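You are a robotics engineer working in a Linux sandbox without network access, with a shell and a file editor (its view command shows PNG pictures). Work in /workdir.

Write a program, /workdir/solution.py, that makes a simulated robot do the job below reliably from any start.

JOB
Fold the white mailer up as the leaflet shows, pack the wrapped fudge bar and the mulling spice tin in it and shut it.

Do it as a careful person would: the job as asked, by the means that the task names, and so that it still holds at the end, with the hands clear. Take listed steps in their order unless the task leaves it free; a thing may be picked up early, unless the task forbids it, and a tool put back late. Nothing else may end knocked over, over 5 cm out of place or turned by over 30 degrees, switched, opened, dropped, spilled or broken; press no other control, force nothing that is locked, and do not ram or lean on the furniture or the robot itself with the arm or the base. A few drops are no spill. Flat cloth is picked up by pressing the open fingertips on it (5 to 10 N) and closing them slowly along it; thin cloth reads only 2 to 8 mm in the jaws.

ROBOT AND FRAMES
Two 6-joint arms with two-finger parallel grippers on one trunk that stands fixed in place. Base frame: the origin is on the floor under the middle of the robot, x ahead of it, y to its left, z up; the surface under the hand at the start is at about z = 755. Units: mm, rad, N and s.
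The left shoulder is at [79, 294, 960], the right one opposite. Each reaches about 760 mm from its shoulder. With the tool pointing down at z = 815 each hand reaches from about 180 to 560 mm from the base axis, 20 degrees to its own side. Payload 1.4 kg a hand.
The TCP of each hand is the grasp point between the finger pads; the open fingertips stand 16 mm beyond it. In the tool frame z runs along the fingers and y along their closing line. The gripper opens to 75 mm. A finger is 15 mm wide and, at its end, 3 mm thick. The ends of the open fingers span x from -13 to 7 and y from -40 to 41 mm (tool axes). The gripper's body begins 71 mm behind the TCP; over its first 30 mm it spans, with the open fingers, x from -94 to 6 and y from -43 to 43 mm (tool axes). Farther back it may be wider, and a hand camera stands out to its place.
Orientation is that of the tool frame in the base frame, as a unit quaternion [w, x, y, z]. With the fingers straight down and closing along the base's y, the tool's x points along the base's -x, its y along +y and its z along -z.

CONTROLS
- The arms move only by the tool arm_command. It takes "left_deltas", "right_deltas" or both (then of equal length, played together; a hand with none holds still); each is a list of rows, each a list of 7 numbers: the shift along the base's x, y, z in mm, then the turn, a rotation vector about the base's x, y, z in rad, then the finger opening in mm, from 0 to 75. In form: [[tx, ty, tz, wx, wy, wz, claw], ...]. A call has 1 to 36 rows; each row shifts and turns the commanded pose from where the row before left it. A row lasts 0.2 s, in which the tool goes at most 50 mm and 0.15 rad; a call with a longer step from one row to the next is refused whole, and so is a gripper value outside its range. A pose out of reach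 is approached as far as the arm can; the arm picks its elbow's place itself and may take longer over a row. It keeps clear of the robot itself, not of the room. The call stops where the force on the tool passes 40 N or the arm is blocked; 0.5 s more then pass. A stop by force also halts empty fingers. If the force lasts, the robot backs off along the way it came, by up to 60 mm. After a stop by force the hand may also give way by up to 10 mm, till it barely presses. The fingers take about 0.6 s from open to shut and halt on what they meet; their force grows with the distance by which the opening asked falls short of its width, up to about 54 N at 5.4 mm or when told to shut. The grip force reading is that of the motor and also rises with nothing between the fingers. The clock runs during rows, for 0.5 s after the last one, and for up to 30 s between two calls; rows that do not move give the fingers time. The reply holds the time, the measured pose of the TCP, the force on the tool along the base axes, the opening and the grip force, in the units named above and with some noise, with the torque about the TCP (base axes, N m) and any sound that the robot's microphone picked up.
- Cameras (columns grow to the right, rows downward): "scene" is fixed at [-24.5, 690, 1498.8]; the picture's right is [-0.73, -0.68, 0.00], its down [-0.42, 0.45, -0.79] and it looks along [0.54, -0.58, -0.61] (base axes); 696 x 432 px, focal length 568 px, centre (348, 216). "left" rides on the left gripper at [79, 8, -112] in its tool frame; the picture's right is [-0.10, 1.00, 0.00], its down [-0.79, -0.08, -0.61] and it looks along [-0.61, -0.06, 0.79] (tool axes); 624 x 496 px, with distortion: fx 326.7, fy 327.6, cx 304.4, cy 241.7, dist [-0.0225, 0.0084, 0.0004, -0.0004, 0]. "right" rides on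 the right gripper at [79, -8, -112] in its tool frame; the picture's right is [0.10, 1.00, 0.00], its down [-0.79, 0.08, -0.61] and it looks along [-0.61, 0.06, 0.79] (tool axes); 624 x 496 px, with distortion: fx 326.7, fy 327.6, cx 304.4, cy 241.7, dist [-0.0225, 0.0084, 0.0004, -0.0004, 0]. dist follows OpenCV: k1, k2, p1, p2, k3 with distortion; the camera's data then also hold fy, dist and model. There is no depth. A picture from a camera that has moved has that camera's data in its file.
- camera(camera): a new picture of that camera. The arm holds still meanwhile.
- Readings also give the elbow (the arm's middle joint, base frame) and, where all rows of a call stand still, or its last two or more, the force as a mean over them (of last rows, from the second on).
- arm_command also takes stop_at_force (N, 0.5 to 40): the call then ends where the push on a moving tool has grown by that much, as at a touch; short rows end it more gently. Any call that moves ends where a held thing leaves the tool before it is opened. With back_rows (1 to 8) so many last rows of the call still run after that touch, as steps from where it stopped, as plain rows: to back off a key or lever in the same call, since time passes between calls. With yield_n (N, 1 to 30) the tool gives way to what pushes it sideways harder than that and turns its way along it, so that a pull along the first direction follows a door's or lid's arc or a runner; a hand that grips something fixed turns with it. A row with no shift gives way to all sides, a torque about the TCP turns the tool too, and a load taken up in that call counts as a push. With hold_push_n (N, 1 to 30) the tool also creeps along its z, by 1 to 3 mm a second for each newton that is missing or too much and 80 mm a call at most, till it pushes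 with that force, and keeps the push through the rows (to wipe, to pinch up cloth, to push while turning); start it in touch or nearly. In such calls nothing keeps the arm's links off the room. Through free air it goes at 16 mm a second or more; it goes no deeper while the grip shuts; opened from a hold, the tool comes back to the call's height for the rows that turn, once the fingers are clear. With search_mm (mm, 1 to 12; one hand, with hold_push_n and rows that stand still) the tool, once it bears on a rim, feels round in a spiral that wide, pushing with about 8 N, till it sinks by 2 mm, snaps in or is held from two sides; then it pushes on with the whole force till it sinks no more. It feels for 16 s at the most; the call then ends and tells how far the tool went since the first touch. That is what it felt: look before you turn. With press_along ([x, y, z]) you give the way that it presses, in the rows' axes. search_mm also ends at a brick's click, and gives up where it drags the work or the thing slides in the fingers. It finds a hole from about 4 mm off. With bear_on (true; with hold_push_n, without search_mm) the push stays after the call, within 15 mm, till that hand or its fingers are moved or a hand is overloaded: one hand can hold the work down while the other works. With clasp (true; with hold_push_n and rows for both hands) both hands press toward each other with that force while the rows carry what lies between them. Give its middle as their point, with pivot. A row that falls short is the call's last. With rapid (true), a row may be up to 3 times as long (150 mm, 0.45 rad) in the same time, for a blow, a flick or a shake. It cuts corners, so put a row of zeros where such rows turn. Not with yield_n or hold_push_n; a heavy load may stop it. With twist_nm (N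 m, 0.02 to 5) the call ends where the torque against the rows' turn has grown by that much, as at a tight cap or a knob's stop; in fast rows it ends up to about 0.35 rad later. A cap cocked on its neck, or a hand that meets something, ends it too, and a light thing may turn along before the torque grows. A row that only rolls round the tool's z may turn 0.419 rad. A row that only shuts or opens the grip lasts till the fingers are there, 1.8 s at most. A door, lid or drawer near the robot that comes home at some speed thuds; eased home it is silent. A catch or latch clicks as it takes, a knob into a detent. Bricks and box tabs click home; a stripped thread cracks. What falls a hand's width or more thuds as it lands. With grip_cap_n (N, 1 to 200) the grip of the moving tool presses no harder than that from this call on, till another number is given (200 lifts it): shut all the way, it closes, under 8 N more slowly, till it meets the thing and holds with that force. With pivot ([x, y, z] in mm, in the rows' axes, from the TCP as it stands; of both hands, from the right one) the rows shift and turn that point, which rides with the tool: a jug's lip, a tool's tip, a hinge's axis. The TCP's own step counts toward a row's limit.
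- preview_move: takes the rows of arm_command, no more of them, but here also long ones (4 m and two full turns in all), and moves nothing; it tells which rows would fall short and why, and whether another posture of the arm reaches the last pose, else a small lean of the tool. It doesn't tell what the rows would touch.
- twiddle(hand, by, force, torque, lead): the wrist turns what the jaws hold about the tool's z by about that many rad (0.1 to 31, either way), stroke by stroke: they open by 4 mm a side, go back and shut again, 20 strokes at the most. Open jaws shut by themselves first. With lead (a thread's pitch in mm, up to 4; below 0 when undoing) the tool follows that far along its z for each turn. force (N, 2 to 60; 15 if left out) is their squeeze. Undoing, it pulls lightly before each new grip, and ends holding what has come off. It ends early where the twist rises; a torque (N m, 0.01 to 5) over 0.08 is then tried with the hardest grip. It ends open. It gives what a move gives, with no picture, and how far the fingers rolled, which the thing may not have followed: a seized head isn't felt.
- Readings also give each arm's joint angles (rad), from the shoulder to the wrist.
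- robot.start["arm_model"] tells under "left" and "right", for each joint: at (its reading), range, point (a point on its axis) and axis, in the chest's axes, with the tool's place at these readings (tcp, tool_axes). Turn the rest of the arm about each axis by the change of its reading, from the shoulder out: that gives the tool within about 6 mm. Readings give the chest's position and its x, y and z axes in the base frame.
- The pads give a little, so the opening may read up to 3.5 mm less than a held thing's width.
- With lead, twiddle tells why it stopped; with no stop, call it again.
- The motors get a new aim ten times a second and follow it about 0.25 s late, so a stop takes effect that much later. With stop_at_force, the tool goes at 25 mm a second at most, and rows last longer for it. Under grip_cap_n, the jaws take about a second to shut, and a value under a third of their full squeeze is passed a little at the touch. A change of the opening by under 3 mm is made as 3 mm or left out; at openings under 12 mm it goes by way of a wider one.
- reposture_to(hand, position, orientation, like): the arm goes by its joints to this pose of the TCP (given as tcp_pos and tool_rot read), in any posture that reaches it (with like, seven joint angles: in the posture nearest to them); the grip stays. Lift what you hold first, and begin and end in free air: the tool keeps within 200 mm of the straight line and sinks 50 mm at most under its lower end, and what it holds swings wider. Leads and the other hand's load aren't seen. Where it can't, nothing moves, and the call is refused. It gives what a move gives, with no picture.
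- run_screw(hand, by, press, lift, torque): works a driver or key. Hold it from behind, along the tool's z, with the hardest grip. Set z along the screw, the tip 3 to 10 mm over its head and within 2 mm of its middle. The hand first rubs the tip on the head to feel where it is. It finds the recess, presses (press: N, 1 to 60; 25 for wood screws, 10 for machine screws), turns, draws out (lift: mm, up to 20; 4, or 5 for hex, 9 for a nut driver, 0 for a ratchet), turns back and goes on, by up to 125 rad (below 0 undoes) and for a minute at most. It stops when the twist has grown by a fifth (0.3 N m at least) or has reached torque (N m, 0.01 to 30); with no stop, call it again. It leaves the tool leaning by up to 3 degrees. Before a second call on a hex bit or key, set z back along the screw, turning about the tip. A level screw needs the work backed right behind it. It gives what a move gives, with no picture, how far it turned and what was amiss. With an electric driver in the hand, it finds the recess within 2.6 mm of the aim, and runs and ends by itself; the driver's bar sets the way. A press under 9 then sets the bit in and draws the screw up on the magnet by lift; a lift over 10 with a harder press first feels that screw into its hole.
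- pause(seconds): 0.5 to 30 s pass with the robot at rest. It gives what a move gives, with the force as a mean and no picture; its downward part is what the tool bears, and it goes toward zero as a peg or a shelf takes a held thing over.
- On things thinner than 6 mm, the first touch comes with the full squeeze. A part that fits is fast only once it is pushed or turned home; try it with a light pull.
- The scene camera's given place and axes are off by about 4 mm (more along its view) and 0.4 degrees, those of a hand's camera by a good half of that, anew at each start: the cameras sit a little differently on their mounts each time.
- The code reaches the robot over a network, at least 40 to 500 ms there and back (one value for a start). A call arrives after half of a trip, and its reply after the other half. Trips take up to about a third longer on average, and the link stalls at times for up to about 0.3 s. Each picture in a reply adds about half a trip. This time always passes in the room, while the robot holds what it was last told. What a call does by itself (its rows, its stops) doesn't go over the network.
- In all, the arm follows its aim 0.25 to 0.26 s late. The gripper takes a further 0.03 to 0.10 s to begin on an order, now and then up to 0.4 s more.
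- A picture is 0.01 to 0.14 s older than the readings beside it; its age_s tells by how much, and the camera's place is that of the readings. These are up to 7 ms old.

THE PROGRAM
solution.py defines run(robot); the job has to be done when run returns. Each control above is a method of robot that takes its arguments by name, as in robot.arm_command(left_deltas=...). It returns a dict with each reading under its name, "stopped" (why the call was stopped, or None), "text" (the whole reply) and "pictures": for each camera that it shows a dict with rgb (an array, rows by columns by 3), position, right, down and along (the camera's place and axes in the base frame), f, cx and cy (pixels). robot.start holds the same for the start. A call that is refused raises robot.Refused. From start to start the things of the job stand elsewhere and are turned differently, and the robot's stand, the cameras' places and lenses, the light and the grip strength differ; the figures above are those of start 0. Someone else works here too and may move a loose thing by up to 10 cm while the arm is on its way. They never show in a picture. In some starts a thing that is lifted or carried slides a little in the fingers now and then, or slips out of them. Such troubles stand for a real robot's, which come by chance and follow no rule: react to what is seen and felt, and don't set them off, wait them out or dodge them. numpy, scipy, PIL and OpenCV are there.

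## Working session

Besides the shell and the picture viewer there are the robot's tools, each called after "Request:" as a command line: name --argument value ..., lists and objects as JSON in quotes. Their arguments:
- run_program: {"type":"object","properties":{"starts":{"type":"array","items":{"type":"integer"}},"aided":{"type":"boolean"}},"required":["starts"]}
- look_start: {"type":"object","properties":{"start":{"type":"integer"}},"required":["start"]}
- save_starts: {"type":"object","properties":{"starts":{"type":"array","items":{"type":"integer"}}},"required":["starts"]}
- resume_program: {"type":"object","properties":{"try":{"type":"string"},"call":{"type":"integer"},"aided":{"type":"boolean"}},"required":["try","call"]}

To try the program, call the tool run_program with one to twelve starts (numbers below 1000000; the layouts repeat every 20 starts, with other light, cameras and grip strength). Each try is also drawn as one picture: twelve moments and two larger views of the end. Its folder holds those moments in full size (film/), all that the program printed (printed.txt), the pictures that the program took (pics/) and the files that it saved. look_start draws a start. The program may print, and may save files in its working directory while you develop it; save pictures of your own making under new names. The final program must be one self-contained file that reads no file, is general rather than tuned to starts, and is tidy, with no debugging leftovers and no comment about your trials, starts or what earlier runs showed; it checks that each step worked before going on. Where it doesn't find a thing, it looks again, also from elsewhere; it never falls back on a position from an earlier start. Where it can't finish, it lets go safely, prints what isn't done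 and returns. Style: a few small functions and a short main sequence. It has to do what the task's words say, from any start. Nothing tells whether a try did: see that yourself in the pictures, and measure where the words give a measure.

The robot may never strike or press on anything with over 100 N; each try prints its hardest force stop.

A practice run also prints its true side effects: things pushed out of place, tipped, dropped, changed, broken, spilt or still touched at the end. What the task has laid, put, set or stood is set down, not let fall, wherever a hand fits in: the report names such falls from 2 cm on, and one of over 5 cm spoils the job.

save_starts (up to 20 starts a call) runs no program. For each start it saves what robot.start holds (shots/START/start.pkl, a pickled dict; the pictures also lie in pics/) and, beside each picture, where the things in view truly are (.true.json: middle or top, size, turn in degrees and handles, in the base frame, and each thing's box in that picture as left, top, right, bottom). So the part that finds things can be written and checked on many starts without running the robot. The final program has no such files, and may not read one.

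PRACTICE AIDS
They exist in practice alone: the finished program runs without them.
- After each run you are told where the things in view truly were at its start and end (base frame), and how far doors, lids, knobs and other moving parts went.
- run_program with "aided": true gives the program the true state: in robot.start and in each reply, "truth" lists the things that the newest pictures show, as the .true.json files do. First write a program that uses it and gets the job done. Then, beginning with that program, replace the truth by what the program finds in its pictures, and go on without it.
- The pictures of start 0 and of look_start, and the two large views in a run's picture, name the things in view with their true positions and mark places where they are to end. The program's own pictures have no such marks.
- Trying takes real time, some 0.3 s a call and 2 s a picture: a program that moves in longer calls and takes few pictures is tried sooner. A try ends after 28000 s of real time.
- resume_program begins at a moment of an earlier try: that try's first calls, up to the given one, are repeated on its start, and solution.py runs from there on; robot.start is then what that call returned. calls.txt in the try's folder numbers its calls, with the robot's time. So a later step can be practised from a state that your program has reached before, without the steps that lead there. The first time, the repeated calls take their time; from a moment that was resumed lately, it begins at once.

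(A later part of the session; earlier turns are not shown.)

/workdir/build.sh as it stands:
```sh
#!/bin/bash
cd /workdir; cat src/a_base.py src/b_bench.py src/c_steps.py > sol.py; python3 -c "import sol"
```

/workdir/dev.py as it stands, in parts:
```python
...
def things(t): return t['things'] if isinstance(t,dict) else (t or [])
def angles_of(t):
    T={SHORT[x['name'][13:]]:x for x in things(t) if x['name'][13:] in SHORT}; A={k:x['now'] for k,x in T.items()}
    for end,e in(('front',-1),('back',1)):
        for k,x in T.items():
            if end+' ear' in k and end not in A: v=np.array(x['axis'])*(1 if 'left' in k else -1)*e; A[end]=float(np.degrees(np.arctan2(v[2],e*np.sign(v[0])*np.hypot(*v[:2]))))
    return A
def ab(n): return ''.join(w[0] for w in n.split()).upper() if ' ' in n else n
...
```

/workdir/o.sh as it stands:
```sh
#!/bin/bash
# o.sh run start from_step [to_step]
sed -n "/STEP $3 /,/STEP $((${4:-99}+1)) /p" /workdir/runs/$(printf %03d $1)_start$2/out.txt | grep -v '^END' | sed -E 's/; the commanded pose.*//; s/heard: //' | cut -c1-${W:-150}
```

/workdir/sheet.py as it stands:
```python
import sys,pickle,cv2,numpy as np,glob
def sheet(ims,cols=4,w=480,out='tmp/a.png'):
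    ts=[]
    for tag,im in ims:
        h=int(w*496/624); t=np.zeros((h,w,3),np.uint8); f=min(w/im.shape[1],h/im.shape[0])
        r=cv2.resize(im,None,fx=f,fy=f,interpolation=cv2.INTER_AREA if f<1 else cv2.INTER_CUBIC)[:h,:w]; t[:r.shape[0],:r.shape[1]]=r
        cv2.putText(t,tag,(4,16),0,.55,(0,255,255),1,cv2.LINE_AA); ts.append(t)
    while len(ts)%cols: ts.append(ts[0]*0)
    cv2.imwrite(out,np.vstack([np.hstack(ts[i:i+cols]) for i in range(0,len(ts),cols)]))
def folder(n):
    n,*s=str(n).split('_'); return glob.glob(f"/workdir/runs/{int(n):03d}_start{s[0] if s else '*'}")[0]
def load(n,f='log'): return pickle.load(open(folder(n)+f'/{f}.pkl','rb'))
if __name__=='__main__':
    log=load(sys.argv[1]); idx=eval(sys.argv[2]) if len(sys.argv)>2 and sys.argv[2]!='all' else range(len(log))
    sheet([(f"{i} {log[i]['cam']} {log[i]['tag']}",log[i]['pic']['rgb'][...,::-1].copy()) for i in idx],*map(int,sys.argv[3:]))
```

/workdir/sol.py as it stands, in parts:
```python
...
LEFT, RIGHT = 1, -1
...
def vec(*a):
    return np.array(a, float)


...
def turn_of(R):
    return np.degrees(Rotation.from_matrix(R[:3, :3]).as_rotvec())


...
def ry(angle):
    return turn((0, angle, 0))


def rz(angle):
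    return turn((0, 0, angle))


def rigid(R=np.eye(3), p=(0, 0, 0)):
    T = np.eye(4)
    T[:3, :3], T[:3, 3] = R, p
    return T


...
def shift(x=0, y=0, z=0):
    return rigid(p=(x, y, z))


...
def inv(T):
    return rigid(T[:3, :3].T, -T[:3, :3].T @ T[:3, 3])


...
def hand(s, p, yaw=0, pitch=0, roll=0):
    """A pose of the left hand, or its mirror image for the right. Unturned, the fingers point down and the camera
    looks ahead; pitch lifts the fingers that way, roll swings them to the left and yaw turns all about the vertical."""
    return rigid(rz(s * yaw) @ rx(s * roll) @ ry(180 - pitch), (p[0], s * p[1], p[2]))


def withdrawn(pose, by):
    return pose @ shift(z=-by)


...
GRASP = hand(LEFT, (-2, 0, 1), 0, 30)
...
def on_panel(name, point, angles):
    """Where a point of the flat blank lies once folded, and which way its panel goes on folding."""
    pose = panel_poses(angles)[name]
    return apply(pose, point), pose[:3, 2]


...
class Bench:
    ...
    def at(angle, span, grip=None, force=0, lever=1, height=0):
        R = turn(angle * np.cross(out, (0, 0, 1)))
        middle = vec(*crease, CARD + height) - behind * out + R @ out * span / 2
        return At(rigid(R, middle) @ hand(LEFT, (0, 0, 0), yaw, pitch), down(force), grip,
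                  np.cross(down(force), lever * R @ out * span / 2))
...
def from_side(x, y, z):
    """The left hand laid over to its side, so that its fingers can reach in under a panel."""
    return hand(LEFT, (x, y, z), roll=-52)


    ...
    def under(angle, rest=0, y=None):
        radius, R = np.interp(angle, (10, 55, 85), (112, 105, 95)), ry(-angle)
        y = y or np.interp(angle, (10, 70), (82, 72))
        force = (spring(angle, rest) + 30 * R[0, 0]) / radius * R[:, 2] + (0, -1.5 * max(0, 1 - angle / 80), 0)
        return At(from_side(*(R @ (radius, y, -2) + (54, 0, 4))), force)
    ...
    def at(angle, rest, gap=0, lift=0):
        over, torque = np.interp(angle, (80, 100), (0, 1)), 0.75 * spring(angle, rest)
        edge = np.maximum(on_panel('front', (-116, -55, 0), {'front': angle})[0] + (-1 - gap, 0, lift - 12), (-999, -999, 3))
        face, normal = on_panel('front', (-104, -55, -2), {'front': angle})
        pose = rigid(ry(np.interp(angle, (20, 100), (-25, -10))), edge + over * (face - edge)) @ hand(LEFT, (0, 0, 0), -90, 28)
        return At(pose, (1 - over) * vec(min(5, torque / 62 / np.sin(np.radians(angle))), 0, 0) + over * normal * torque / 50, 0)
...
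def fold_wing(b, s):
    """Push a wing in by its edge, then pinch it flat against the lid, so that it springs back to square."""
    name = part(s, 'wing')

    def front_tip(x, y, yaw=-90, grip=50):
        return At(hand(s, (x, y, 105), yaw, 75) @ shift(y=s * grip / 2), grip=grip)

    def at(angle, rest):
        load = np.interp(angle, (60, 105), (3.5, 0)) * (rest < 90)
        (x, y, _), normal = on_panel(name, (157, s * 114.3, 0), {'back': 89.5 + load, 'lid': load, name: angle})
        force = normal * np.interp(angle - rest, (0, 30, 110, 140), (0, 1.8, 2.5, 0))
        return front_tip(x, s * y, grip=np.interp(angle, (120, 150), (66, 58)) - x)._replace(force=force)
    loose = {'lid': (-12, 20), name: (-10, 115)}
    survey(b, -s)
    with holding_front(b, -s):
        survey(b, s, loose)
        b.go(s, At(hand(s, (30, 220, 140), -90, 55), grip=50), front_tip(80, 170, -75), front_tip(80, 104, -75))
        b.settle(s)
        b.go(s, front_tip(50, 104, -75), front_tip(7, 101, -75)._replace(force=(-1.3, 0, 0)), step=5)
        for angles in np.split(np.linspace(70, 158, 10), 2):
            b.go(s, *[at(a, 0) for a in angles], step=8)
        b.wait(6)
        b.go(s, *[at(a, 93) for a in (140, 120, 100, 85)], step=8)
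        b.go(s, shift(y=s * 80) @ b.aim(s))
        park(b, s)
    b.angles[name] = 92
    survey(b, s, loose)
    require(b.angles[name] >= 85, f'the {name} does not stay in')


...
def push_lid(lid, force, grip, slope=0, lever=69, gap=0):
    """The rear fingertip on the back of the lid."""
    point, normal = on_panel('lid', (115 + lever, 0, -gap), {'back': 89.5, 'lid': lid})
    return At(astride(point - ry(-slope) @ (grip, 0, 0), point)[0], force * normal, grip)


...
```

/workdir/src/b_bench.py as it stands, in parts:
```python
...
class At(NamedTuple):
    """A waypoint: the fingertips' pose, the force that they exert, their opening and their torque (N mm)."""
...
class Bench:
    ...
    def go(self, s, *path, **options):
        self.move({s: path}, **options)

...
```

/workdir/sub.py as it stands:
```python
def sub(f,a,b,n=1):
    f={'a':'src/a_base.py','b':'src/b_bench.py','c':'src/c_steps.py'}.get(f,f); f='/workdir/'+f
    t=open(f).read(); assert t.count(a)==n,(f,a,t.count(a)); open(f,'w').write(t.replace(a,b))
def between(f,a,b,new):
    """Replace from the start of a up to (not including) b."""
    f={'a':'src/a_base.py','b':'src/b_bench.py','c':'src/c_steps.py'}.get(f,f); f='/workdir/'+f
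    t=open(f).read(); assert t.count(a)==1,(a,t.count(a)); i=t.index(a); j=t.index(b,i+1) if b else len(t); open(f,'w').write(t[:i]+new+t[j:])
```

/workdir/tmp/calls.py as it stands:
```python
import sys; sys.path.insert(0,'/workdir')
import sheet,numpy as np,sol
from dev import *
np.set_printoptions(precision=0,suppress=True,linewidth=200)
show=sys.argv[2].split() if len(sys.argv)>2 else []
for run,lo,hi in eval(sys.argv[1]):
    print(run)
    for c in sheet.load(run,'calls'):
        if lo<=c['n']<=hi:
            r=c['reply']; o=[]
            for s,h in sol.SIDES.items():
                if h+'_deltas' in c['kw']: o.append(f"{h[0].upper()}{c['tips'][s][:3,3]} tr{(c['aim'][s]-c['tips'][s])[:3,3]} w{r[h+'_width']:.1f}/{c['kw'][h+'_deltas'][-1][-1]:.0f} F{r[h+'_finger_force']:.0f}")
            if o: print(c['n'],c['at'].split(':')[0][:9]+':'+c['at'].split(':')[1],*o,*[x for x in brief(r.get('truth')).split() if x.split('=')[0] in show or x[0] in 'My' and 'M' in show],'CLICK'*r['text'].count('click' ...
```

```bash
cd /workdir && grep -h "STOP" runs/069_start173/out.txt runs/069_start175/out.txt | cut -c1-160; ./o.sh 69 167 8 | head -8; ./o.sh 69 167 12; python3 tmp/calls.py "[('69_175',436,446),('69_175',462,472),('68_146',461,470),('69_172',424,433)]" "M lid RW back"
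```

```text
  STOP 116 peel:910 stopped in row 4 (left hand): the force on the tool passed its limit at 40 N (the readings
  STOP 300 seat_tabs:1120 stopped in row 4 (left hand): the held thing left the tool; the commanded pose is now the 
  STOP 108 peel:910 stopped in row 3 (left hand): the held thing left the tool; the commanded pose is now the 
  STOP 274 seat_tabs:1120 stopped in row 4 (left hand): the held thing left the tool; the commanded pose is now the 
  STOP 282 seat_tabs:1127 stopped in row 2 (left hand): the force on the tool passed its limit at 40 N (the readings
STEP 8 fold the left back ear in call 214 t419 real851
 #37 216 fold_ear:1071 R 0.79 0.79 0.84 0.79 M385,-3,-0 d1,0 err8,0,-0 h4 front=87/88 back=85/86
 #38 221 fold_ear:1073 L 0.82 0.83 M382,2,-0 d-4,5 err5,2,-0 h6 front=88/88 back=86/88 LBE=-14 LW=1/-2
 #39 232 fold_ear:1079 L 0.77 0.77 0.78 0.77 0.77 0.77 0.76 0.78 M380,1,-1 d-1,-2 err3,1,-1 h6 front=88/88 back=87/88 LBE=18/95
Trouble: the left back ear does not stay in
 #40 238 fold_ear:1071 R 0.71 0.72 0.77 0.72 M385,1,-1 d4,1 err8,0,-1 h4 front=87/88 back=86/88 LBE!18/95
 #41 243 fold_ear:1073 L 0.71 0.75 0.70 0.75 M383,6,-1 d-2,5 err6,1,-1 h3 front=87/88 back=82/86 LBE=93/95 LW=9/-2
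STEP 9 fold the right back ear in call 245 t485 real1007
STEP 12 pack the fudge bar call 316 t636 real1498
 #49 318 pack:1328 L 0.70 0.71 M386,0,-0 d-0,5 err11,2,-0 h2
 #50 320 look_inside:1164 L 0.66 0.65 0.66 0.65 M382,-0,-1 d-3,-1 err7,2,-1 h-1 front=89/89 lid=-0/-1
 #50 320 look_inside:1165 fudge bar None true [521. 329. 764.] y1.0 t0
 #51 323 look_on_table:1176 fudge bar [525. 336. 756.] y1 true [521. 329. 764.] y1.0 t0
 #52 327 pick:1255 fudge bar [527. 334. 754.] y1 true [521. 329. 764.] y1.0 t0
 #53 329 pick:1255 fudge bar [528. 332. 754.] y1 true [521. 329. 764.] y1.0 t0
  STOP 333 carry_in:1313 stopped in row 5 (left hand): the held thing left the tool
 #54 337 carry_in:1315 L 0.52 0.53 0.52 0.53 0.52 0.53 M382,0,0 d-1,1 err7,2,0 h-3 front=88/89 lid=-6/-1
Trouble: the fudge bar has slipped
 #55 345 pack:1328 L 0.69 0.69 M383,1,-0 d1,1 err8,3,-0 h2
 #56 347 look_inside:1164 L 0.63 0.64 0.64 0.64 0.64 0.64 M383,-1,-1 d-0,-2 err8,1,-1 h-1 front=89/89 lid=-9/-1
 #56 347 look_inside:1165 fudge bar None true [514. 328. 764.] y1.0 t0
 #57 350 look_on_table:1176 fudge bar [518. 335. 755.] y1 true [514. 328. 764.] y1.0 t0
 #58 354 pick:1255 fudge bar [520. 334. 754.] y1 true [514. 328. 764.] y1.0 t0
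 #59 357 pick:1255 fudge bar [520. 331. 753.] y1 true [514. 328. 764.] y1.0 t0
 #60 363 carry_in:1315 L 0.57 0.56 0.53 0.56 0.53 0.56 M383,-1,0 d1,-1 err8,1,0 h-1 front=88/89 lid=-6/-1
 #60 363 hold_on_item:1303 fudge bar None true [376.  27. 837.] y-1.0 t1
 #61 372 look_inside:1164 L 0.65 0.65 0.65 0.65 M384,-0,-0 d0,1 err8,2,-0 h-1 front=89/89 lid=-8/-1
 #61 372 look_inside:1165 fudge bar [388.  33. 761.] y0 true [380.  29. 767.] y1.0 t0
STEP 13 pack the spice tin call 373 t733 real1682
 #62 375 pack:1328 R 0.69 0.69 M385,-5,-0 d1,-5 err9,-3,-0 h1
 #63 377 look_inside:1164 R 0.77 0.80 0.76 0.80 M384,-4,-0 d-1,1 err8,-2,-0 h-0 front=89/89 lid=-1/-1
 #63 377 look_inside:1165 spice tin None true [ 544. -294.  764.] y88.0 t0
 #64 380 look_on_table:1176 spice tin [ 550. -301.  756.] y87 true [ 544. -294.  764.] y88.0 t0
 #65 382 pick:1255 spice tin [ 550. -300.  754.] y87 true [ 544. -294.  764.] y88.0 t0
 #66 386 pick:1255 spice tin [ 550. -299.  754.] y87 true [ 544. -294.  764.] y88.0 t0
 #67 392 carry_in:1315 R 0.64 0.64 0.56 0.62 0.56 0.62 M382,-3,-0 d-2,1 err6,-1,-0 h-3 front=89/89 lid=-5/-1
 #67 392 hold_on_item:1303 spice tin None true [381. -34. 838.] y0.0 t1
 #68 401 look_inside:1164 R 0.78 0.80 0.78 0.80 M384,-6,1 d2,-2 err8,-2,-0 h-1 front=89/89 lid=-0/-1
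 #68 401 look_inside:1165 spice tin [383. -38. 760.] y-180 true [376. -34. 767.] y1.0 t0
STEP 14 fold the tuck flap call 402 t784 real1780
 #69 404 fold_flap:1358 L 0.71 0.71 0.69 0.73 M383,-1,1 d-1,4 err7,3,0 h2 lid=-3/-1 flap=4/-1
 #70 427 fold_flap:1361 L 0.78 0.73 0.77 0.73 M383,3,1 d-0,4 err7,2,-0 h2 lid=0/-1 flap=77/78
STEP 15 fold the left wing call 427 t826 real1909
 #71 429 fold_wing:1378 R 0.82 0.82 M383,-1,1 d1,-4 err7,-2,-0 h1
 #72 437 fold_wing:1380 L 0.77 0.80 0.79 0.81 M383,3,-0 d-2,3 err4,3,-0 h2 lid=0/-1 LW=-0/-2
 #73 451 fold_wing:1391 L 0.81 0.79 0.80 0.79 M384,2,-0 d1,-1 err7,1,-0 h2 lid=-0/-1 LW=89/91
STEP 16 fold the right wing call 451 t870 real2048
 #74 453 fold_wing:1378 L 0.81 0.80 M384,2,-0 d-0,-0 err7,1,-0 h3
 #75 460 fold_wing:1380 R 0.85 0.85 M385,-2,0 d-0,-2 err8,-3,-1 h1 lid=-0/-1 RW=1/-0
 #76 474 fold_wing:1391 R 0.82 0.82 0.81 0.81 M384,0,0 d-0,2 err8,-1,-1 h2 lid=-1/-1 RW=91/91
STEP 17 shut the lid call 474 t912 real2190
 #77 476 shut_lid:1449 L 0.78 0.79 0.57 0.78 0.78 0.79 0.57 0.78 M385,4,0 d1,3 err9,3,-1 h3 lid=-1/-1 flap=77/78
 #78 479 shut_lid:1452 R 0.79 0.79 M383,-1,1 d-2,-4 err7,-2,-0 h2
 #79 485 shut_lid:1455 L 0.75 0.76 0.76 0.75 M384,2,0 d1,3 err8,0,-1 h3 lid=-0/-0 flap=77/78
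 #80 500 shut_lid:1458 L 0.43 0.59 0.44 0.58 0.44 0.58 M384,5,1 d-0,3 err8,3,-0 h3 lid=62/59 flap=77/78
 #81 519 shut_lid:1467 L 0.12 0.14 0.14 0.15 0.50 0.59 0.58 0.58 0.50 0.59 0.58 0.58 M408,7,-9 d25,2 err8,1,0 h3 lid=55/53 flap!88/63
 #82 521 shut_lid:1467 L 0.55 0.54 0.48 0.53 0.54 0.55 0.54 0.54 0.54 0.55 0.54 0.54 M408,9,-9 d-1,2 err8,3,0 h3 lid=55/53 flap!88/63
Trouble: the lid does not stay shut
 #83 525 shut_lid:1449 L 0.56 0.64 0.38 0.48 0.55 0.64 0.28 0.50 0.55 0.64 0.24 0.36 M407,9,-9 d-0,-0 err7,3,0 h4 lid=55/53 flap=62/63
 #84 528 shut_lid:1452 R 0.72 0.71 M407,5,-8 d0,-4 err7,-1,1 h1
 #85 534 shut_lid:1455 L 0.61 0.61 0.61 0.62 0.61 0.62 M411,8,-7 d4,4 err7,1,-0 h3 lid=54/53 flap=63/63
 #86 554 shut_lid:1467 L 0.49 0.58 0.57 0.56 0.45 0.57 0.56 0.57 0.45 0.57 0.56 0.57 M416,11,-7 d4,4 err9,3,-0 h2 lid=53/53 flap!88/63
Trouble: the lid does not stay shut
 #87 558 shut_lid:1449 L 0.53 0.62 0.37 0.62 0.54 0.61 0.38 0.61 0.54 0.61 0.20 0.40 M417,10,-7 d1,-1 err10,2,0 h3 lid=53/53 flap=63/63
 #88 561 shut_lid:1452 R 0.65 0.65 M415,5,-6 d-1,-5 err8,-3,1 h2
 #89 567 shut_lid:1455 L 0.60 0.59 0.59 0.59 0.59 0.59 M418,8,-5 d3,3 err7,-0,-0 h3 lid=52/53 flap=63/63
 #90 587 shut_lid:1467 L 0.52 0.60 0.52 0.59 0.52 0.60 0.60 0.59 0.52 0.60 0.60 0.59 M421,11,-6 d2,4 err7,2,-1 h3 lid=55/53 flap!88/63
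Trouble: the lid does not stay shut
 #91 591 shut_lid:1449 L 0.58 0.67 0.37 0.63 0.57 0.67 0.22 0.34 M422,12,-6 d1,1 err8,3,-1 h3 lid=55/53 flap=63/63
 #92 594 shut_lid:1452 R 0.70 0.70 M421,7,-5 d-1,-5 err7,-2,-0 h2
 #93 600 shut_lid:1455 L 0.66 0.66 0.66 0.66 M425,12,-4 d4,5 err7,1,-1 h3 lid=55/53 flap=63/64
 #94 620 shut_lid:1467 L 0.11 0.13 0.12 0.12 0.50 0.62 0.50 0.61 0.31 0.31 0.49 0.61 M454,16,-15 d29,6 err7,1,0 h3 lid=55/53 flap!88/63
 #95 622 shut_lid:1467 L 0.50 0.49 0.49 0.54 0.49 0.49 0.45 0.52 0.49 0.49 0.45 0.52 M454,17,-15 d-0,0 err7,2,0 h2 lid=83/53 flap!80/63
69_175
436 fold_wing:1381 R[ 104. -110.  103.] tr[-0. -0.  2.] w49.6/50 F0 M390,4,1 y0 back=90 lid=-1 RW=-1  
437 fold_wing:1382 R[ 103. -111.  102.] tr[1. 0. 3.] w49.6/50 F0 M390,4,1 y0 back=90 lid=-1 RW=-1  
438 fold_wing:1382 R[ 104. -111.  104.] tr[-0.  0.  1.] w49.6/50 F0 M390,4,1 y0 back=90 lid=-1 RW=-1  
439 fold_wing:1383 R[  44. -113.  107.] tr[-13.   5.  -2.] w49.6/50 F0 M387,1,4 y-2 back=95 RW=30  
440 fold_wing:1385 R[ 65. -75. 110.] tr[-23.   9.  -5.] w46.2/47 F0 M389,4,3 y0 back=94 lid=6 RW=18  
441 fold_wing:1385 R[ 59. -48. 107.] tr[-10.   5.  -2.] w18.7/18 F0 M389,4,2 y0 back=93 lid=5 RW=22  
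443 fold_wing:1387 R[ 57. -83. 110.] tr[-15.   0.  -5.] w47.9/48 F0 M384,0,3 y-3 back=95 lid=6 RW=16  
444 fold_wing:1388 R[  45. -165.  108.] tr[-3.  3. -3.] w47.9/48 F0 M385,1,2 y-2 back=91 lid=2 RW=16  
445 fold_wing:1389 R[  -8. -150.  190.] tr[-2.  0. -0.] w0.0/0 F41 M386,1,2 y-2 back=91 lid=2 RW=16  
446 holding_f:842 L[-70. 113. 145.] tr[1. 1. 0.] w30.3/30 F0 M386,2,0 y-1 back=91 lid=1 RW=16  
69_175
462 fold_wing:1381 R[ 106. -110.  105.] tr[-2. -1. -0.] w50.0/50 F0 M388,2,1 y0 back=91 lid=1 RW=16  
463 fold_wing:1382 R[ 103. -110.  103.] tr[1. 0. 2.] w50.0/50 F0 M388,2,1 y0 back=91 lid=1 RW=16  
464 fold_wing:1382 R[ 105. -111.  104.] tr[-0.  0.  1.] w50.0/50 F0 M388,2,1 y0 back=91 lid=1 RW=16  
465 fold_wing:1383 R[  42. -113.  107.] tr[-11.   5.  -2.] w49.6/50 F0 M386,0,3 y-1 back=94 RW=39  
466 fold_wing:1385 R[ 48. -70. 106.] tr[-5.  3. -1.] w46.9/47 F0 M387,2,1 y0 back=91 lid=-1 RW=112  
467 fold_wing:1385 R[ 49. -48. 103.] tr[-0.  5.  2.] w18.0/18 F0 M388,2,0 y1 back=89 lid=-2 RW=154  
469 fold_wing:1387 R[ 46. -83. 106.] tr[-3.  1. -1.] w47.6/48 F0 M389,3,1 y1 back=89 lid=-1 RW=91  
470 fold_wing:1388 R[  42. -164.  105.] tr[-0.  2.  0.] w47.6/48 F0 M389,3,1 y1 back=89 RW=91  
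471 fold_wing:1389 R[  -8. -151.  190.] tr[-2.  1. -0.] w0.0/0 F42 M389,2,1 y1 back=89 lid=-1 RW=91  
472 holding_f:842 L[-64. 114. 147.] tr[-2.  1. -1.] w30.6/30 F0 M389,2,0 y1 back=89 lid=-1 RW=91  
68_146
461 fold_wing:1354 R[ 105. -107.  106.] tr[-1. -3. -1.] w49.7/50 F0 M386,2,1 y0 back=90 lid=-1  
462 fold_wing:1355 R[ 102. -110.  101.] tr[ 2. -0.  4.] w49.7/50 F0 M386,2,1 y0 back=90  
463 fold_wing:1355 R[ 104. -110.  106.] tr[ 1. -0. -1.] w49.7/50 F0 M386,2,1 y0 back=90 lid=-1  
464 fold_wing:1356 R[  47. -112.  110.] tr[-16.   4.  -5.] w49.5/50 F0 M382,-1,4 y-2 back=95 RW=28  
465 fold_wing:1358 R[ 67. -72. 114.] tr[-24.   5.  -9.] w46.0/47 F0 M384,1,3 y-1 back=93 lid=6 RW=18  
466 fold_wing:1358 R[ 60. -47. 108.] tr[-12.   3.  -3.] w18.2/18 F0 M384,1,2 y-1 back=93 lid=6 RW=21  
468 fold_wing:1360 R[ 57. -79. 113.] tr[-15.  -3.  -8.] w47.4/48 F0 M377,-5,3 y-4 back=94 lid=6 RW=17  
469 fold_wing:1361 R[  43. -161.  108.] tr[-1. -1. -3.] w47.6/48 F0 M378,-4,1 y-3 back=91 lid=2 RW=18  
470 fold_wing:1362 R[  -9. -148.  191.] tr[-1. -2. -1.] w0.0/0 F40 M378,-4,1 y-2 back=91 lid=2 RW=18  
69_172
424 fold_wing:1385 R[ 45. -67. 104.] tr[-2.  1.  1.] w46.3/47 F0 M380,-2,2 y0 back=92 lid=1 RW=125  
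425 fold_wing:1385 R[ 45. -46. 102.] tr[4. 2. 3.] w18.5/18 F0 M381,-1,1 y0 back=90 lid=-2 RW=158  
427 fold_wing:1387 R[ 40. -80. 104.] tr[ 2. -2.  1.] w48.2/48 F0 M381,-1,1 y0 back=89 lid=-1 RW=95  
428 fold_wing:1388 R[  41. -161.  105.] tr[ 1. -1.  0.] w48.2/48 F0 M381,-2,1 y0 back=90 RW=93  
429 fold_wing:1389 R[ -12. -149.  190.] tr[ 2. -1. -0.] w0.0/0 F39 M381,-2,1 y0 back=90 lid=-1 RW=93  
430 holding_f:842 L[-65. 114. 145.] tr[-0. -0.  1.] w30.5/30 F0 M381,-2,0 y0 back=89 lid=-1 RW=93  
431 holding_f:843 L[-11. 150. 189.] tr[1. 0. 1.] w0.0/0 F35 M381,-2,0 y0 lid=-1 RW=93  
432 fold_wing:1391 R[ -12. -149.  191.] tr[ 2. -1. -1.] w0.0/0 F39 M381,-2,0 y0 lid=-1 RW=93  
```

```bash
cd /workdir && python3 - <<'E'
import sys; sys.path.insert(0,'/workdir')
import sheet,numpy as np,glob
from dev import *
for f in sorted(glob.glob('/workdir/runs/06[89]_start*')):
    run=f[-12:-9].lstrip('0')+'_'+f.split('start')[1]
    C=sheet.load(run,'calls'); o=[]
    for i,c in enumerate(C):
        if c['at'] in('fold_wing:1383','fold_wing:1356')[f[-12:-9]=='068':][:1]:
            s=1 if 'left_deltas' in c['kw'] else -1; n=('left' if s>0 else 'right')+' wing'
            A=[angles_of(x['reply']['truth']) for x in C[i:i+3]]; m=[x for x in things(c['reply']['truth']) if x['name']=='white mailer'][0]
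            o.append(f"{n[0]} tr{(c['aim'][s]-c['tips'][s])[0,3]:.0f} b{A[0]['back']:.0f} y{m['yaw']+90:.0f} "+'/'.join(f"{a.get(n,0):.0f}" for a in A))
    print(run,*o,sep=' | ')
E
ls tmp/e16.pkl
```

```text
68_141 | l tr-11 b93 y1 49/124/157 | r tr-16 b91 y-3 32/120/155
68_143 | l tr-8 b94 y0 49/116/157 | r tr-13 b95 y-3 33/122/156
68_144 | l tr-12 b95 y1 43/123/157 | r tr-12 b94 y-3 37/112/152
68_146 | l tr-10 b94 y1 47/118/156 | r tr-16 b95 y-2 28/18/21 | r tr-12 b93 y-1 44/117/156
68_148 | l tr-11 b95 y1 45/117/154 | r tr-14 b94 y-2 30/112/154
68_150
68_151 | l tr-13 b91 y2 40/124/157 | r tr-15 b95 y-2 30/121/155
68_154 | l tr-9 b95 y1 43/115/155 | r tr-13 b95 y-3 33/117/154
68_156 | l tr-11 b95 y1 45/122/156 | r tr-14 b95 y-1 36/121/158
68_157 | l tr-11 b91 y1 42/118/155 | r tr-15 b95 y-2 30/122/157
69_150 | l tr-13 b95 y1 39/126/156 | r tr-13 b95 y-3 36/117/156
69_160 | l tr-14 b91 y1 37/122/156 | r tr-10 b95 y-3 38/112/151
69_162
69_165 | l tr-11 b91 y1 39/122/156 | r tr-16 b95 y-3 32/120/155
69_167 | l tr-10 b95 y2 45/118/155 | r tr-14 b95 y-1 36/123/158
69_169 | l tr-10 b94 y1 47/120/156 | r tr-13 b95 y-3 32/124/156
69_172 | l tr-11 b94 y2 47/118/155 | r tr-13 b95 y-2 33/125/158
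69_173 | l tr-13 b95 y2 41/127/158 | r tr-13 b95 y-3 32/118/152
69_175 | l tr-12 b91 y2 42/118/156 | r tr-13 b95 y-2 30/18/22 | r tr-11 b94 y-1 39/112/154
69_178ls: cannot access 'tmp/e16.pkl': No such file or directory
```

```bash
cd /workdir && python3 - <<'E'
from sub import *
sub('c',"._replace(force=(-1.3, 0, 0)), step=5)","._replace(force=(-3.2, 0, 0)), step=5)")
E
./build.sh; for i in $(seq 56); do [ -f tmp/e16.pkl ] && break; sleep 10; done; ls -la tmp/e16.pkl; cat tmp/e16.txt
```

```text
800
ls: cannot access 'tmp/e16.pkl': No such file or directory
```

```bash
cd /workdir && awk 'length>120{print FILENAME":"FNR": "$0}' src/*.py | cut -c1-190; sed -n 530,590p src/a_base.py
```

```text
src/a_base.py:314:             trials *= np.linspace(0, 0.6 * reach, 40)[:, None] / (np.abs(trials @ J.T).mean(1, keepdims=True) + reach / 4)
src/c_steps.py:113:     """Get a fingertip under the lid, by way of its left wing, and swing it up so that the back wall stays half raised."""
src/c_steps.py:134:             b.go(LEFT, *[under(a, 50, 78) for a in range(85, 40, -10)], under(33, y=100).pose, under(33, y=180).pose, step=12)
src/c_steps.py:150:         edge = np.maximum(on_panel('front', (-116, -55, 0), {'front': angle})[0] + (-1 - gap, 0, lift - 12), (-999, -999, 3))
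src/c_steps.py:152:         pose = rigid(ry(np.interp(angle, (20, 100), (-25, -10))), edge + over * (face - edge)) @ hand(LEFT, (0, 0, 0), -90, 28)
src/c_steps.py:153:         return At(pose, (1 - over) * vec(min(5, torque / 62 / np.sin(np.radians(angle))), 0, 0) + over * normal * torque / 50, 0)
src/c_steps.py:184:         point, normal = on_panel('lid', (54 + radius, y, -2.5), {'back': angle, 'lid': torque * (1 - 61 / radius) / 5.4})
src/c_steps.py:185:         return At(from_side(*point), torque / radius * (normal - np.interp(angle, (70, 95), (0.35, 0)) * ry(90) @ normal))
src/c_steps.py:190:         b.go(LEFT, At(hand(LEFT, (60, 200, 100), -45, 15, -25), grip=0), from_side(116, 172, 22), from_side(116, 78, 22))
src/c_steps.py:284:         lever, depth = np.interp(total, (60, 120, 180, 270), (48, 45, 42, 40)), np.interp(total, (0, 180, 240), (2.5, 2, 0))
src/c_steps.py:287:         pose = hand(s, (x, s * y, max(z, 6)), 0, np.interp(total, (10, 70), (0, 30)), np.interp(total, (20, 100, 180), (-52, -38, 0)))
src/c_steps.py:288:         return At(pose @ shift(y=s * grip / 2), normal * np.interp(total, (0, 30, 120, 200, 270), (0, 0.8, 1.5, 2.5, 0)), grip)
src/c_steps.py:438:     """Home in on the item, which was seen at a pose in the room, and grip it softly. Gives its pose in the mailer's frame."""
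src/c_steps.py:496:     return min(inv(seen) @ tips, rigid(rz(180)) @ inv(seen) @ tips, key=lambda hold: np.linalg.norm(turn_of(hold @ inv(GRASP))))
src/c_steps.py:535:         b.go(LEFT, At(hand(LEFT, (60, 170, 230), -90, 55), grip=0), withdrawn(at(0, 0, 20).pose, 50), at(0, 0, 20), at(rest, 0, 8))
src/c_steps.py:614:     path = [push_lid(a, np.interp(a - rest, (0, 20, 50), (0, 1.6, 2.6)), 0, 0, 88, 1.5) for a in np.linspace(rest, 57, 12)]
# ---------------------------------------------------------------- the things to pack

class Item(NamedTuple):
    """A flat thing with a white label on top; tint is the step in hues from the label to its rim."""
    name: str
    side: int
    size: tuple
    label: tuple
    tint: tuple


FUDGE = Item('fudge bar', LEFT, (92, 46, 18), (59.5, 36), (-0.19, 0.2, 0.32))
TIN = Item('spice tin', RIGHT, (81, 49, 18), (57.5, 34.5), (-0.3, -0.38, 0.24))


def hues(rgb):
    """Brightness, red against green and green against blue, such that a change of light adds the same to all pixels."""
    return np.log(np.float32(rgb) + 6) @ np.float32([(0, 1, 0), (0.4, -1, 1), (0, 0, -1)])


def search_label(view, item, middle, span):
    """Where round middle the item lies level: how many sides of its label match (up to 4), and its pose."""
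    cell, tint, colours = 1.5, vec(*item.tint), hues(view.rgb)
    steps = np.arange(-span, span + 1, cell)
    grid = np.stack(np.meshgrid(steps, steps, [item.size[2]], indexing='ij'), -1)[:, :, 0]
    found = []
    for yaw in range(0, 180, 5):
        frame = middle @ rigid(rz(yaw))
        top = cv2.remap(colours, view.project(apply(inv(view.pose) @ frame, grid)).astype('f4'), None, cv2.INTER_LINEAR)
        sides = 0
        for axis in (0, 1):
            band = cv2.blur(top, (int(0.8 * item.label[1 - axis] / cell) | 1, 1)[::1 - 2 * axis])
            half = round(item.label[axis] / 2 / cell)
            for way in (1, -1):
                rim, *label = (np.roll(band, -way * (half + d), axis) for d in (2, -1, -2, -3))
                step = rim - np.mean(label, 0)
                share = np.clip(step @ tint / (tint @ tint), 0.7, 1.2)[..., None]
                sides = sides + np.maximum(1 - np.linalg.norm(step / share - tint, axis=-1) / np.linalg.norm(tint), 0)
        i, j = np.unravel_index(sides.argmax(), sides.shape)
        found.append((sides[i, j], frame @ shift(steps[i], steps[j])))
    return max(found, key=lambda place: place[0])


def spot(view, item, middle, span, spread=vec(3, 3, 8, 0.5, 0.5, 4)):
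    """The item's pose, if its label shows within span of middle; spread tells how freely it may be fitted."""
    sides, pose = search_label(view, item, middle, span + 40)
    border, frame = (edges_around((np.array(item.label) / 2 - inset) * [(1, 1), (-1, 1), (-1, -1), (1, -1), (1, 1)], 2)
                     + (0, 0, item.size[2]) for inset in (0, 2.95))
    reach = max(3, 3 * view.focal[0] / distance(view.pose, pose))

    def moved(x):
        return pose @ nudged(np.eye(4), x, vec(0, 0, item.size[2]))

    def place(x):
        return apply(inv(view.pose) @ moved(x), np.vstack([border, frame]))
    x = view.fit(lambda _: place, spread, (2 * reach, reach, 3, 2))
    return moved(x) if sides > 1.5 and view.agreement(place(x)[:len(border)]) > 0.6 else None
```

```bash
cd /workdir && python3 - <<'E'
from sub import *
sub('a','''            trials *= np.linspace(0, 0.6 * reach, 40)[:, None] / (np.abs(trials @ J.T).mean(1, keepdims=True) + reach / 4)
''','''            trials *= (np.linspace(0, 0.6 * reach, 40) / (np.abs(trials @ J.T).mean(1) + reach / 4))[:, None]
''')
sub('c','"""Get a fingertip under the lid, by way of its left wing, and swing it up so that the back wall stays half raised."""','"""Get a fingertip under the lid, by way of its left wing, and swing it up so that the back wall stays half up."""')
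sub('c','''            b.go(LEFT, *[under(a, 50, 78) for a in range(85, 40, -10)], under(33, y=100).pose, under(33, y=180).pose, step=12)
''','''            b.go(LEFT, *[under(a, 50, 78) for a in range(85, 40, -10)], *[under(33, y=y).pose for y in (100, 180)],
                 step=12)
''')
sub('c','''        edge = np.maximum(on_panel('front', (-116, -55, 0), {'front': angle})[0] + (-1 - gap, 0, lift - 12), (-999, -999, 3))
        face, normal = on_panel('front', (-104, -55, -2), {'front': angle})
        pose = rigid(ry(np.interp(angle, (20, 100), (-25, -10))), edge + over * (face - edge)) @ hand(LEFT, (0, 0, 0), -90, 28)
        return At(pose, (1 - over) * vec(min(5, torque / 62 / np.sin(np.radians(angle))), 0, 0) + over * normal * torque / 50, 0)
''','''        (x, y, z), _ = on_panel('front', (-116, -55, 0), {'front': angle})
        edge, on_edge = vec(x - 1 - gap, y, max(3, z + lift - 12)), min(5, torque / 62 / np.sin(np.radians(angle)))
        face, normal = on_panel('front', (-104, -55, -2), {'front': angle})
        pose = rigid(ry(np.interp(angle, (20, 100), (-25, -10))), edge + over * (face - edge))
        force = (1 - over) * vec(on_edge, 0, 0) + over * normal * torque / 50
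        return At(pose @ hand(LEFT, (0, 0, 0), -90, 28), force, 0)
''')
sub('c','''        point, normal = on_panel('lid', (54 + radius, y, -2.5), {'back': angle, 'lid': torque * (1 - 61 / radius) / 5.4})
        return At(from_side(*point), torque / radius * (normal - np.interp(angle, (70, 95), (0.35, 0)) * ry(90) @ normal))
''','''        angles, rub = {'back': angle, 'lid': torque * (1 - 61 / radius) / 5.4}, np.interp(angle, (70, 95), (0.35, 0))
        point, normal = on_panel('lid', (54 + radius, y, -2.5), angles)
        return At(from_side(*point), torque / radius * (normal - rub * ry(90) @ normal))
''')
sub('c','''        b.go(LEFT, At(hand(LEFT, (60, 200, 100), -45, 15, -25), grip=0), from_side(116, 172, 22), from_side(116, 78, 22))
''','''        b.go(LEFT, At(hand(LEFT, (60, 200, 100), -45, 15, -25), grip=0), *[from_side(116, y, 22) for y in (172, 78)])
''')
sub('c','''        lever, depth = np.interp(total, (60, 120, 180, 270), (48, 45, 42, 40)), np.interp(total, (0, 180, 240), (2.5, 2, 0))
''','''        lever = np.interp(total, (60, 120, 180, 270), (48, 45, 42, 40))
        depth = np.interp(total, (0, 180, 240), (2.5, 2, 0))
''')
sub('c','''        pose = hand(s, (x, s * y, max(z, 6)), 0, np.interp(total, (10, 70), (0, 30)), np.interp(total, (20, 100, 180), (-52, -38, 0)))
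        return At(pose @ shift(y=s * grip / 2), normal * np.interp(total, (0, 30, 120, 200, 270), (0, 0.8, 1.5, 2.5, 0)), grip)
''','''        pitch, roll = np.interp(total, (10, 70), (0, 30)), np.interp(total, (20, 100, 180), (-52, -38, 0))
        force = normal * np.interp(total, (0, 30, 120, 200, 270), (0, 0.8, 1.5, 2.5, 0))
        return At(hand(s, (x, s * y, max(z, 6)), 0, pitch, roll) @ shift(y=s * grip / 2), force, grip)
''')
sub('c','"""Home in on the item, which was seen at a pose in the room, and grip it softly. Gives its pose in the mailer\'s frame."""','"""Home in on the item, seen at a pose in the room, and grip it softly. Gives its pose in the mailer\'s frame."""')
sub('c','''    return min(inv(seen) @ tips, rigid(rz(180)) @ inv(seen) @ tips, key=lambda hold: np.linalg.norm(turn_of(hold @ inv(GRASP))))
''','''    hold = inv(seen) @ tips
    return min(hold, rigid(rz(180)) @ hold, key=lambda turned: np.linalg.norm(turn_of(turned @ inv(GRASP))))
''')
sub('c','''        b.go(LEFT, At(hand(LEFT, (60, 170, 230), -90, 55), grip=0), withdrawn(at(0, 0, 20).pose, 50), at(0, 0, 20), at(rest, 0, 8))
''','''        behind = at(0, 0, 20).pose
        b.go(LEFT, At(hand(LEFT, (60, 170, 230), -90, 55), grip=0), withdrawn(behind, 50), behind, at(rest, 0, 8))
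''')
sub('c','''    path = [push_lid(a, np.interp(a - rest, (0, 20, 50), (0, 1.6, 2.6)), 0, 0, 88, 1.5) for a in np.linspace(rest, 57, 12)]
''','''    path = [push_lid(a, np.interp(a - rest, (0, 20, 50), (0, 1.6, 2.6)), 0, 0, 88, 1.5)
            for a in np.linspace(rest, 57, 12)]
''')
E
awk 'length>120{print FILENAME":"FNR": "$0}' src/*.py | cut -c1-190; ./build.sh;  for i in $(seq 55); do [ -f tmp/e16.pkl ] && break; sleep 10; done; ls -la tmp/e16.pkl
```

```text
ls: cannot access 'tmp/e16.pkl': No such file or directory
```

```bash
cd /workdir && for i in $(seq 57); do [ -f tmp/e16.pkl ] && break; sleep 10; done; ls -la tmp/e16.pkl; ps aux | grep e16 | head -4; cat tmp/e16.txt
```

```text
-rw-r--r-- 1 agent agent 3308534 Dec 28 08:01 tmp/e16.pkl
agent    14713  0.0  0.0   4320  2620 ?        S    08:01   0:00 grep e16
800
```

```bash
cd /workdir/tmp && cat > e17.py <<'E'
import pickle,numpy as np,sys
sys.path.insert(0,'/workdir')
from dev import ab
from sol import inv,distance
D=pickle.load(open('e16.pkl','rb'))
def choose(d,key):
    for span,enough in((0,.82),(32,.65)):
        F=[f for f in d['fits'] if f[0]<=span]; best=max(F,key=key)
        if best[3]>enough: break
    return best
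def bad(d,f):
    o=[]
    for k in d['loose']:
        T=d['T'].get(k, 91 if k=='lid' and d['tag']=='shut_lid' and 'flap' not in d['loose'] and 'lid' not in d['T'] else None)
        if T is not None and abs(f[2][k]-T)>(20 if 'ear' in k or 'wing' in k else 9): o.append(f"{ab(k)}{f[2][k]:.0f}/{T:.0f}")
    return o
def report(name,key,verbose=False):
    B=[(d,bad(d,choose(d,key))) for d in D]; B=[x for x in B if x[1]]
    tags={}
    for d,o in B: tags[d['tag']]=tags.get(d['tag'],0)+1
    print(name,len(B),tags)
    if verbose: print('   ','; '.join(f"{d['run']}#{d['i']} {' '.join(o)}" for d,o in B))
def lin(a,b,c,e): return lambda f: a*f[4][1]-b*(f[4][0]-f[4][1])+c*f[4][4]-e*(f[4][3]-f[4][4])
if __name__=='__main__':
    report('ratio',lambda f:f[3],True)
    for w in((1,1,1,1),(1,1,1,.5),(1,1,1,.25),(1,1,1,0),(1,1.3,.7,.3),(1,2,1,.5),(1,2,1,.25),(1,.5,1,.25),(1,1,.5,.1),(1,2,.5,0),(1,3,1,.3),(1,1,1.5,.5)): report(w,lin(*w))
E
python3 e17.py
```

```text
ratio 71 {'fold_ears': 8, 'shut_lid': 49, 'fold_ear': 14}
    68_141#40 RFE16/96; 68_143#40 RFE15/93; 68_143#71 lid75/35; 68_148#86 lid84/34; 68_151#77 lid75/34; 68_154#71 lid84/34; 69_162#34 RFE16/92; 69_162#36 RFE17/92; 69_162#37 RFE16/93; 69_162#39 RFE17/93; 69_162#40 RFE16/96; 69_162#42 RFE16/96; 69_162#43 RFE17/97; 69_167#39 LBE18/95; 69_167#95 lid83/53; 69_169#75 lid75/35; 69_172#71 lid75/35; 69_175#75 lid88/2; 69_175#75 lid33/2 flap66/77; 69_175#76 lid91/2; 69_175#76 lid90/2 flap48/77; 69_178#39 RFE16/92; 69_178#42 RFE15/95; 69_178#44 RFE16/95; 69_178#45 RFE16/96; 69_178#47 RFE17/96; 69_178#48 RFE17/96; 67_105#38 RFE15/92; 67_105#79 lid92/2; 67_105#79 lid88/2; 67_105#80 lid27/2; 67_105#80 lid32/2; 67_105#81 lid86/2; 67_105#81 lid90/2; 67_105#85 lid85/27; 67_105#85 lid81/27; 67_113#80 lid44/5; 67_113#80 lid32/5;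 67_113#81 lid92/5; 67_113#81 lid31/5; 67_132#42 RFE16/91; 67_132#74 lid88/6; 67_132#74 lid86/6; 67_132#75 lid85/6; 67_132#75 lid33/6; 67_132#76 lid44/6; 67_132#76 flap61/81; 67_132#80 lid48/8; 67_132#80 lid54/8; 67_132#81 lid36/8; 67_132#81 lid37/8; 67_132#82 lid46/8; 67_132#82 lid51/8 flap92/82; 67_139#74 lid92/2; 67_139#74 lid33/2; 67_139#79 lid83/3; 67_139#79 lid74/3; 67_139#80 lid88/3; 67_139#80 lid28/3; 67_139#81 lid78/1; 67_139#85 lid19/8; 67_139#85 lid23/8; 67_139#86 lid79/8; 67_139#86 lid79/8; 67_139#87 lid82/13; 67_139#88 lid82/13; 67_136#35 LW22/65; 67_136#35 LW22/65; 67_136#39 LW15/65; 67_136#39 LW17/65; 67_120#69 lid74/32
(1, 1, 1, 1) 72 {'fold_ears': 7, 'shut_lid': 53, 'fold_ear': 12}
(1, 1, 1, 0.5) 82 {'fold_ears': 11, 'shut_lid': 54, 'fold_front': 1, 'fold_ear': 16}
(1, 1, 1, 0.25) 95 {'fold_ears': 13, 'shut_lid': 56, 'fold_front': 3, 'fold_ear': 23}
(1, 1, 1, 0) 104 {'fold_ears': 16, 'shut_lid': 54, 'fold_front': 3, 'fold_ear': 31}
(1, 1.3, 0.7, 0.3) 114 {'fold_ears': 24, 'shut_lid': 53, 'fold_front': 2, 'fold_ear': 35}
(1, 2, 1, 0.5) 101 {'fold_ears': 17, 'shut_lid': 52, 'fold_ear': 32}
(1, 2, 1, 0.25) 112 {'fold_ears': 24, 'shut_lid': 53, 'fold_ear': 35}
(1, 0.5, 1, 0.25) 83 {'fold_ears': 10, 'shut_lid': 56, 'fold_front': 4, 'fold_ear': 13}
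(1, 1, 0.5, 0.1) 137 {'fold_ears': 36, 'shut_lid': 57, 'fold_front': 5, 'fold_ear': 39}
(1, 2, 0.5, 0) 152 {'fold_ears': 52, 'shut_lid': 52, 'fold_front': 1, 'fold_ear': 47}
(1, 3, 1, 0.3) 130 {'fold_ears': 38, 'shut_lid': 49, 'fold_ear': 43}
(1, 1, 1.5, 0.5) 74 {'fold_ears': 8, 'shut_lid': 55, 'fold_front': 1, 'fold_ear': 10}
```

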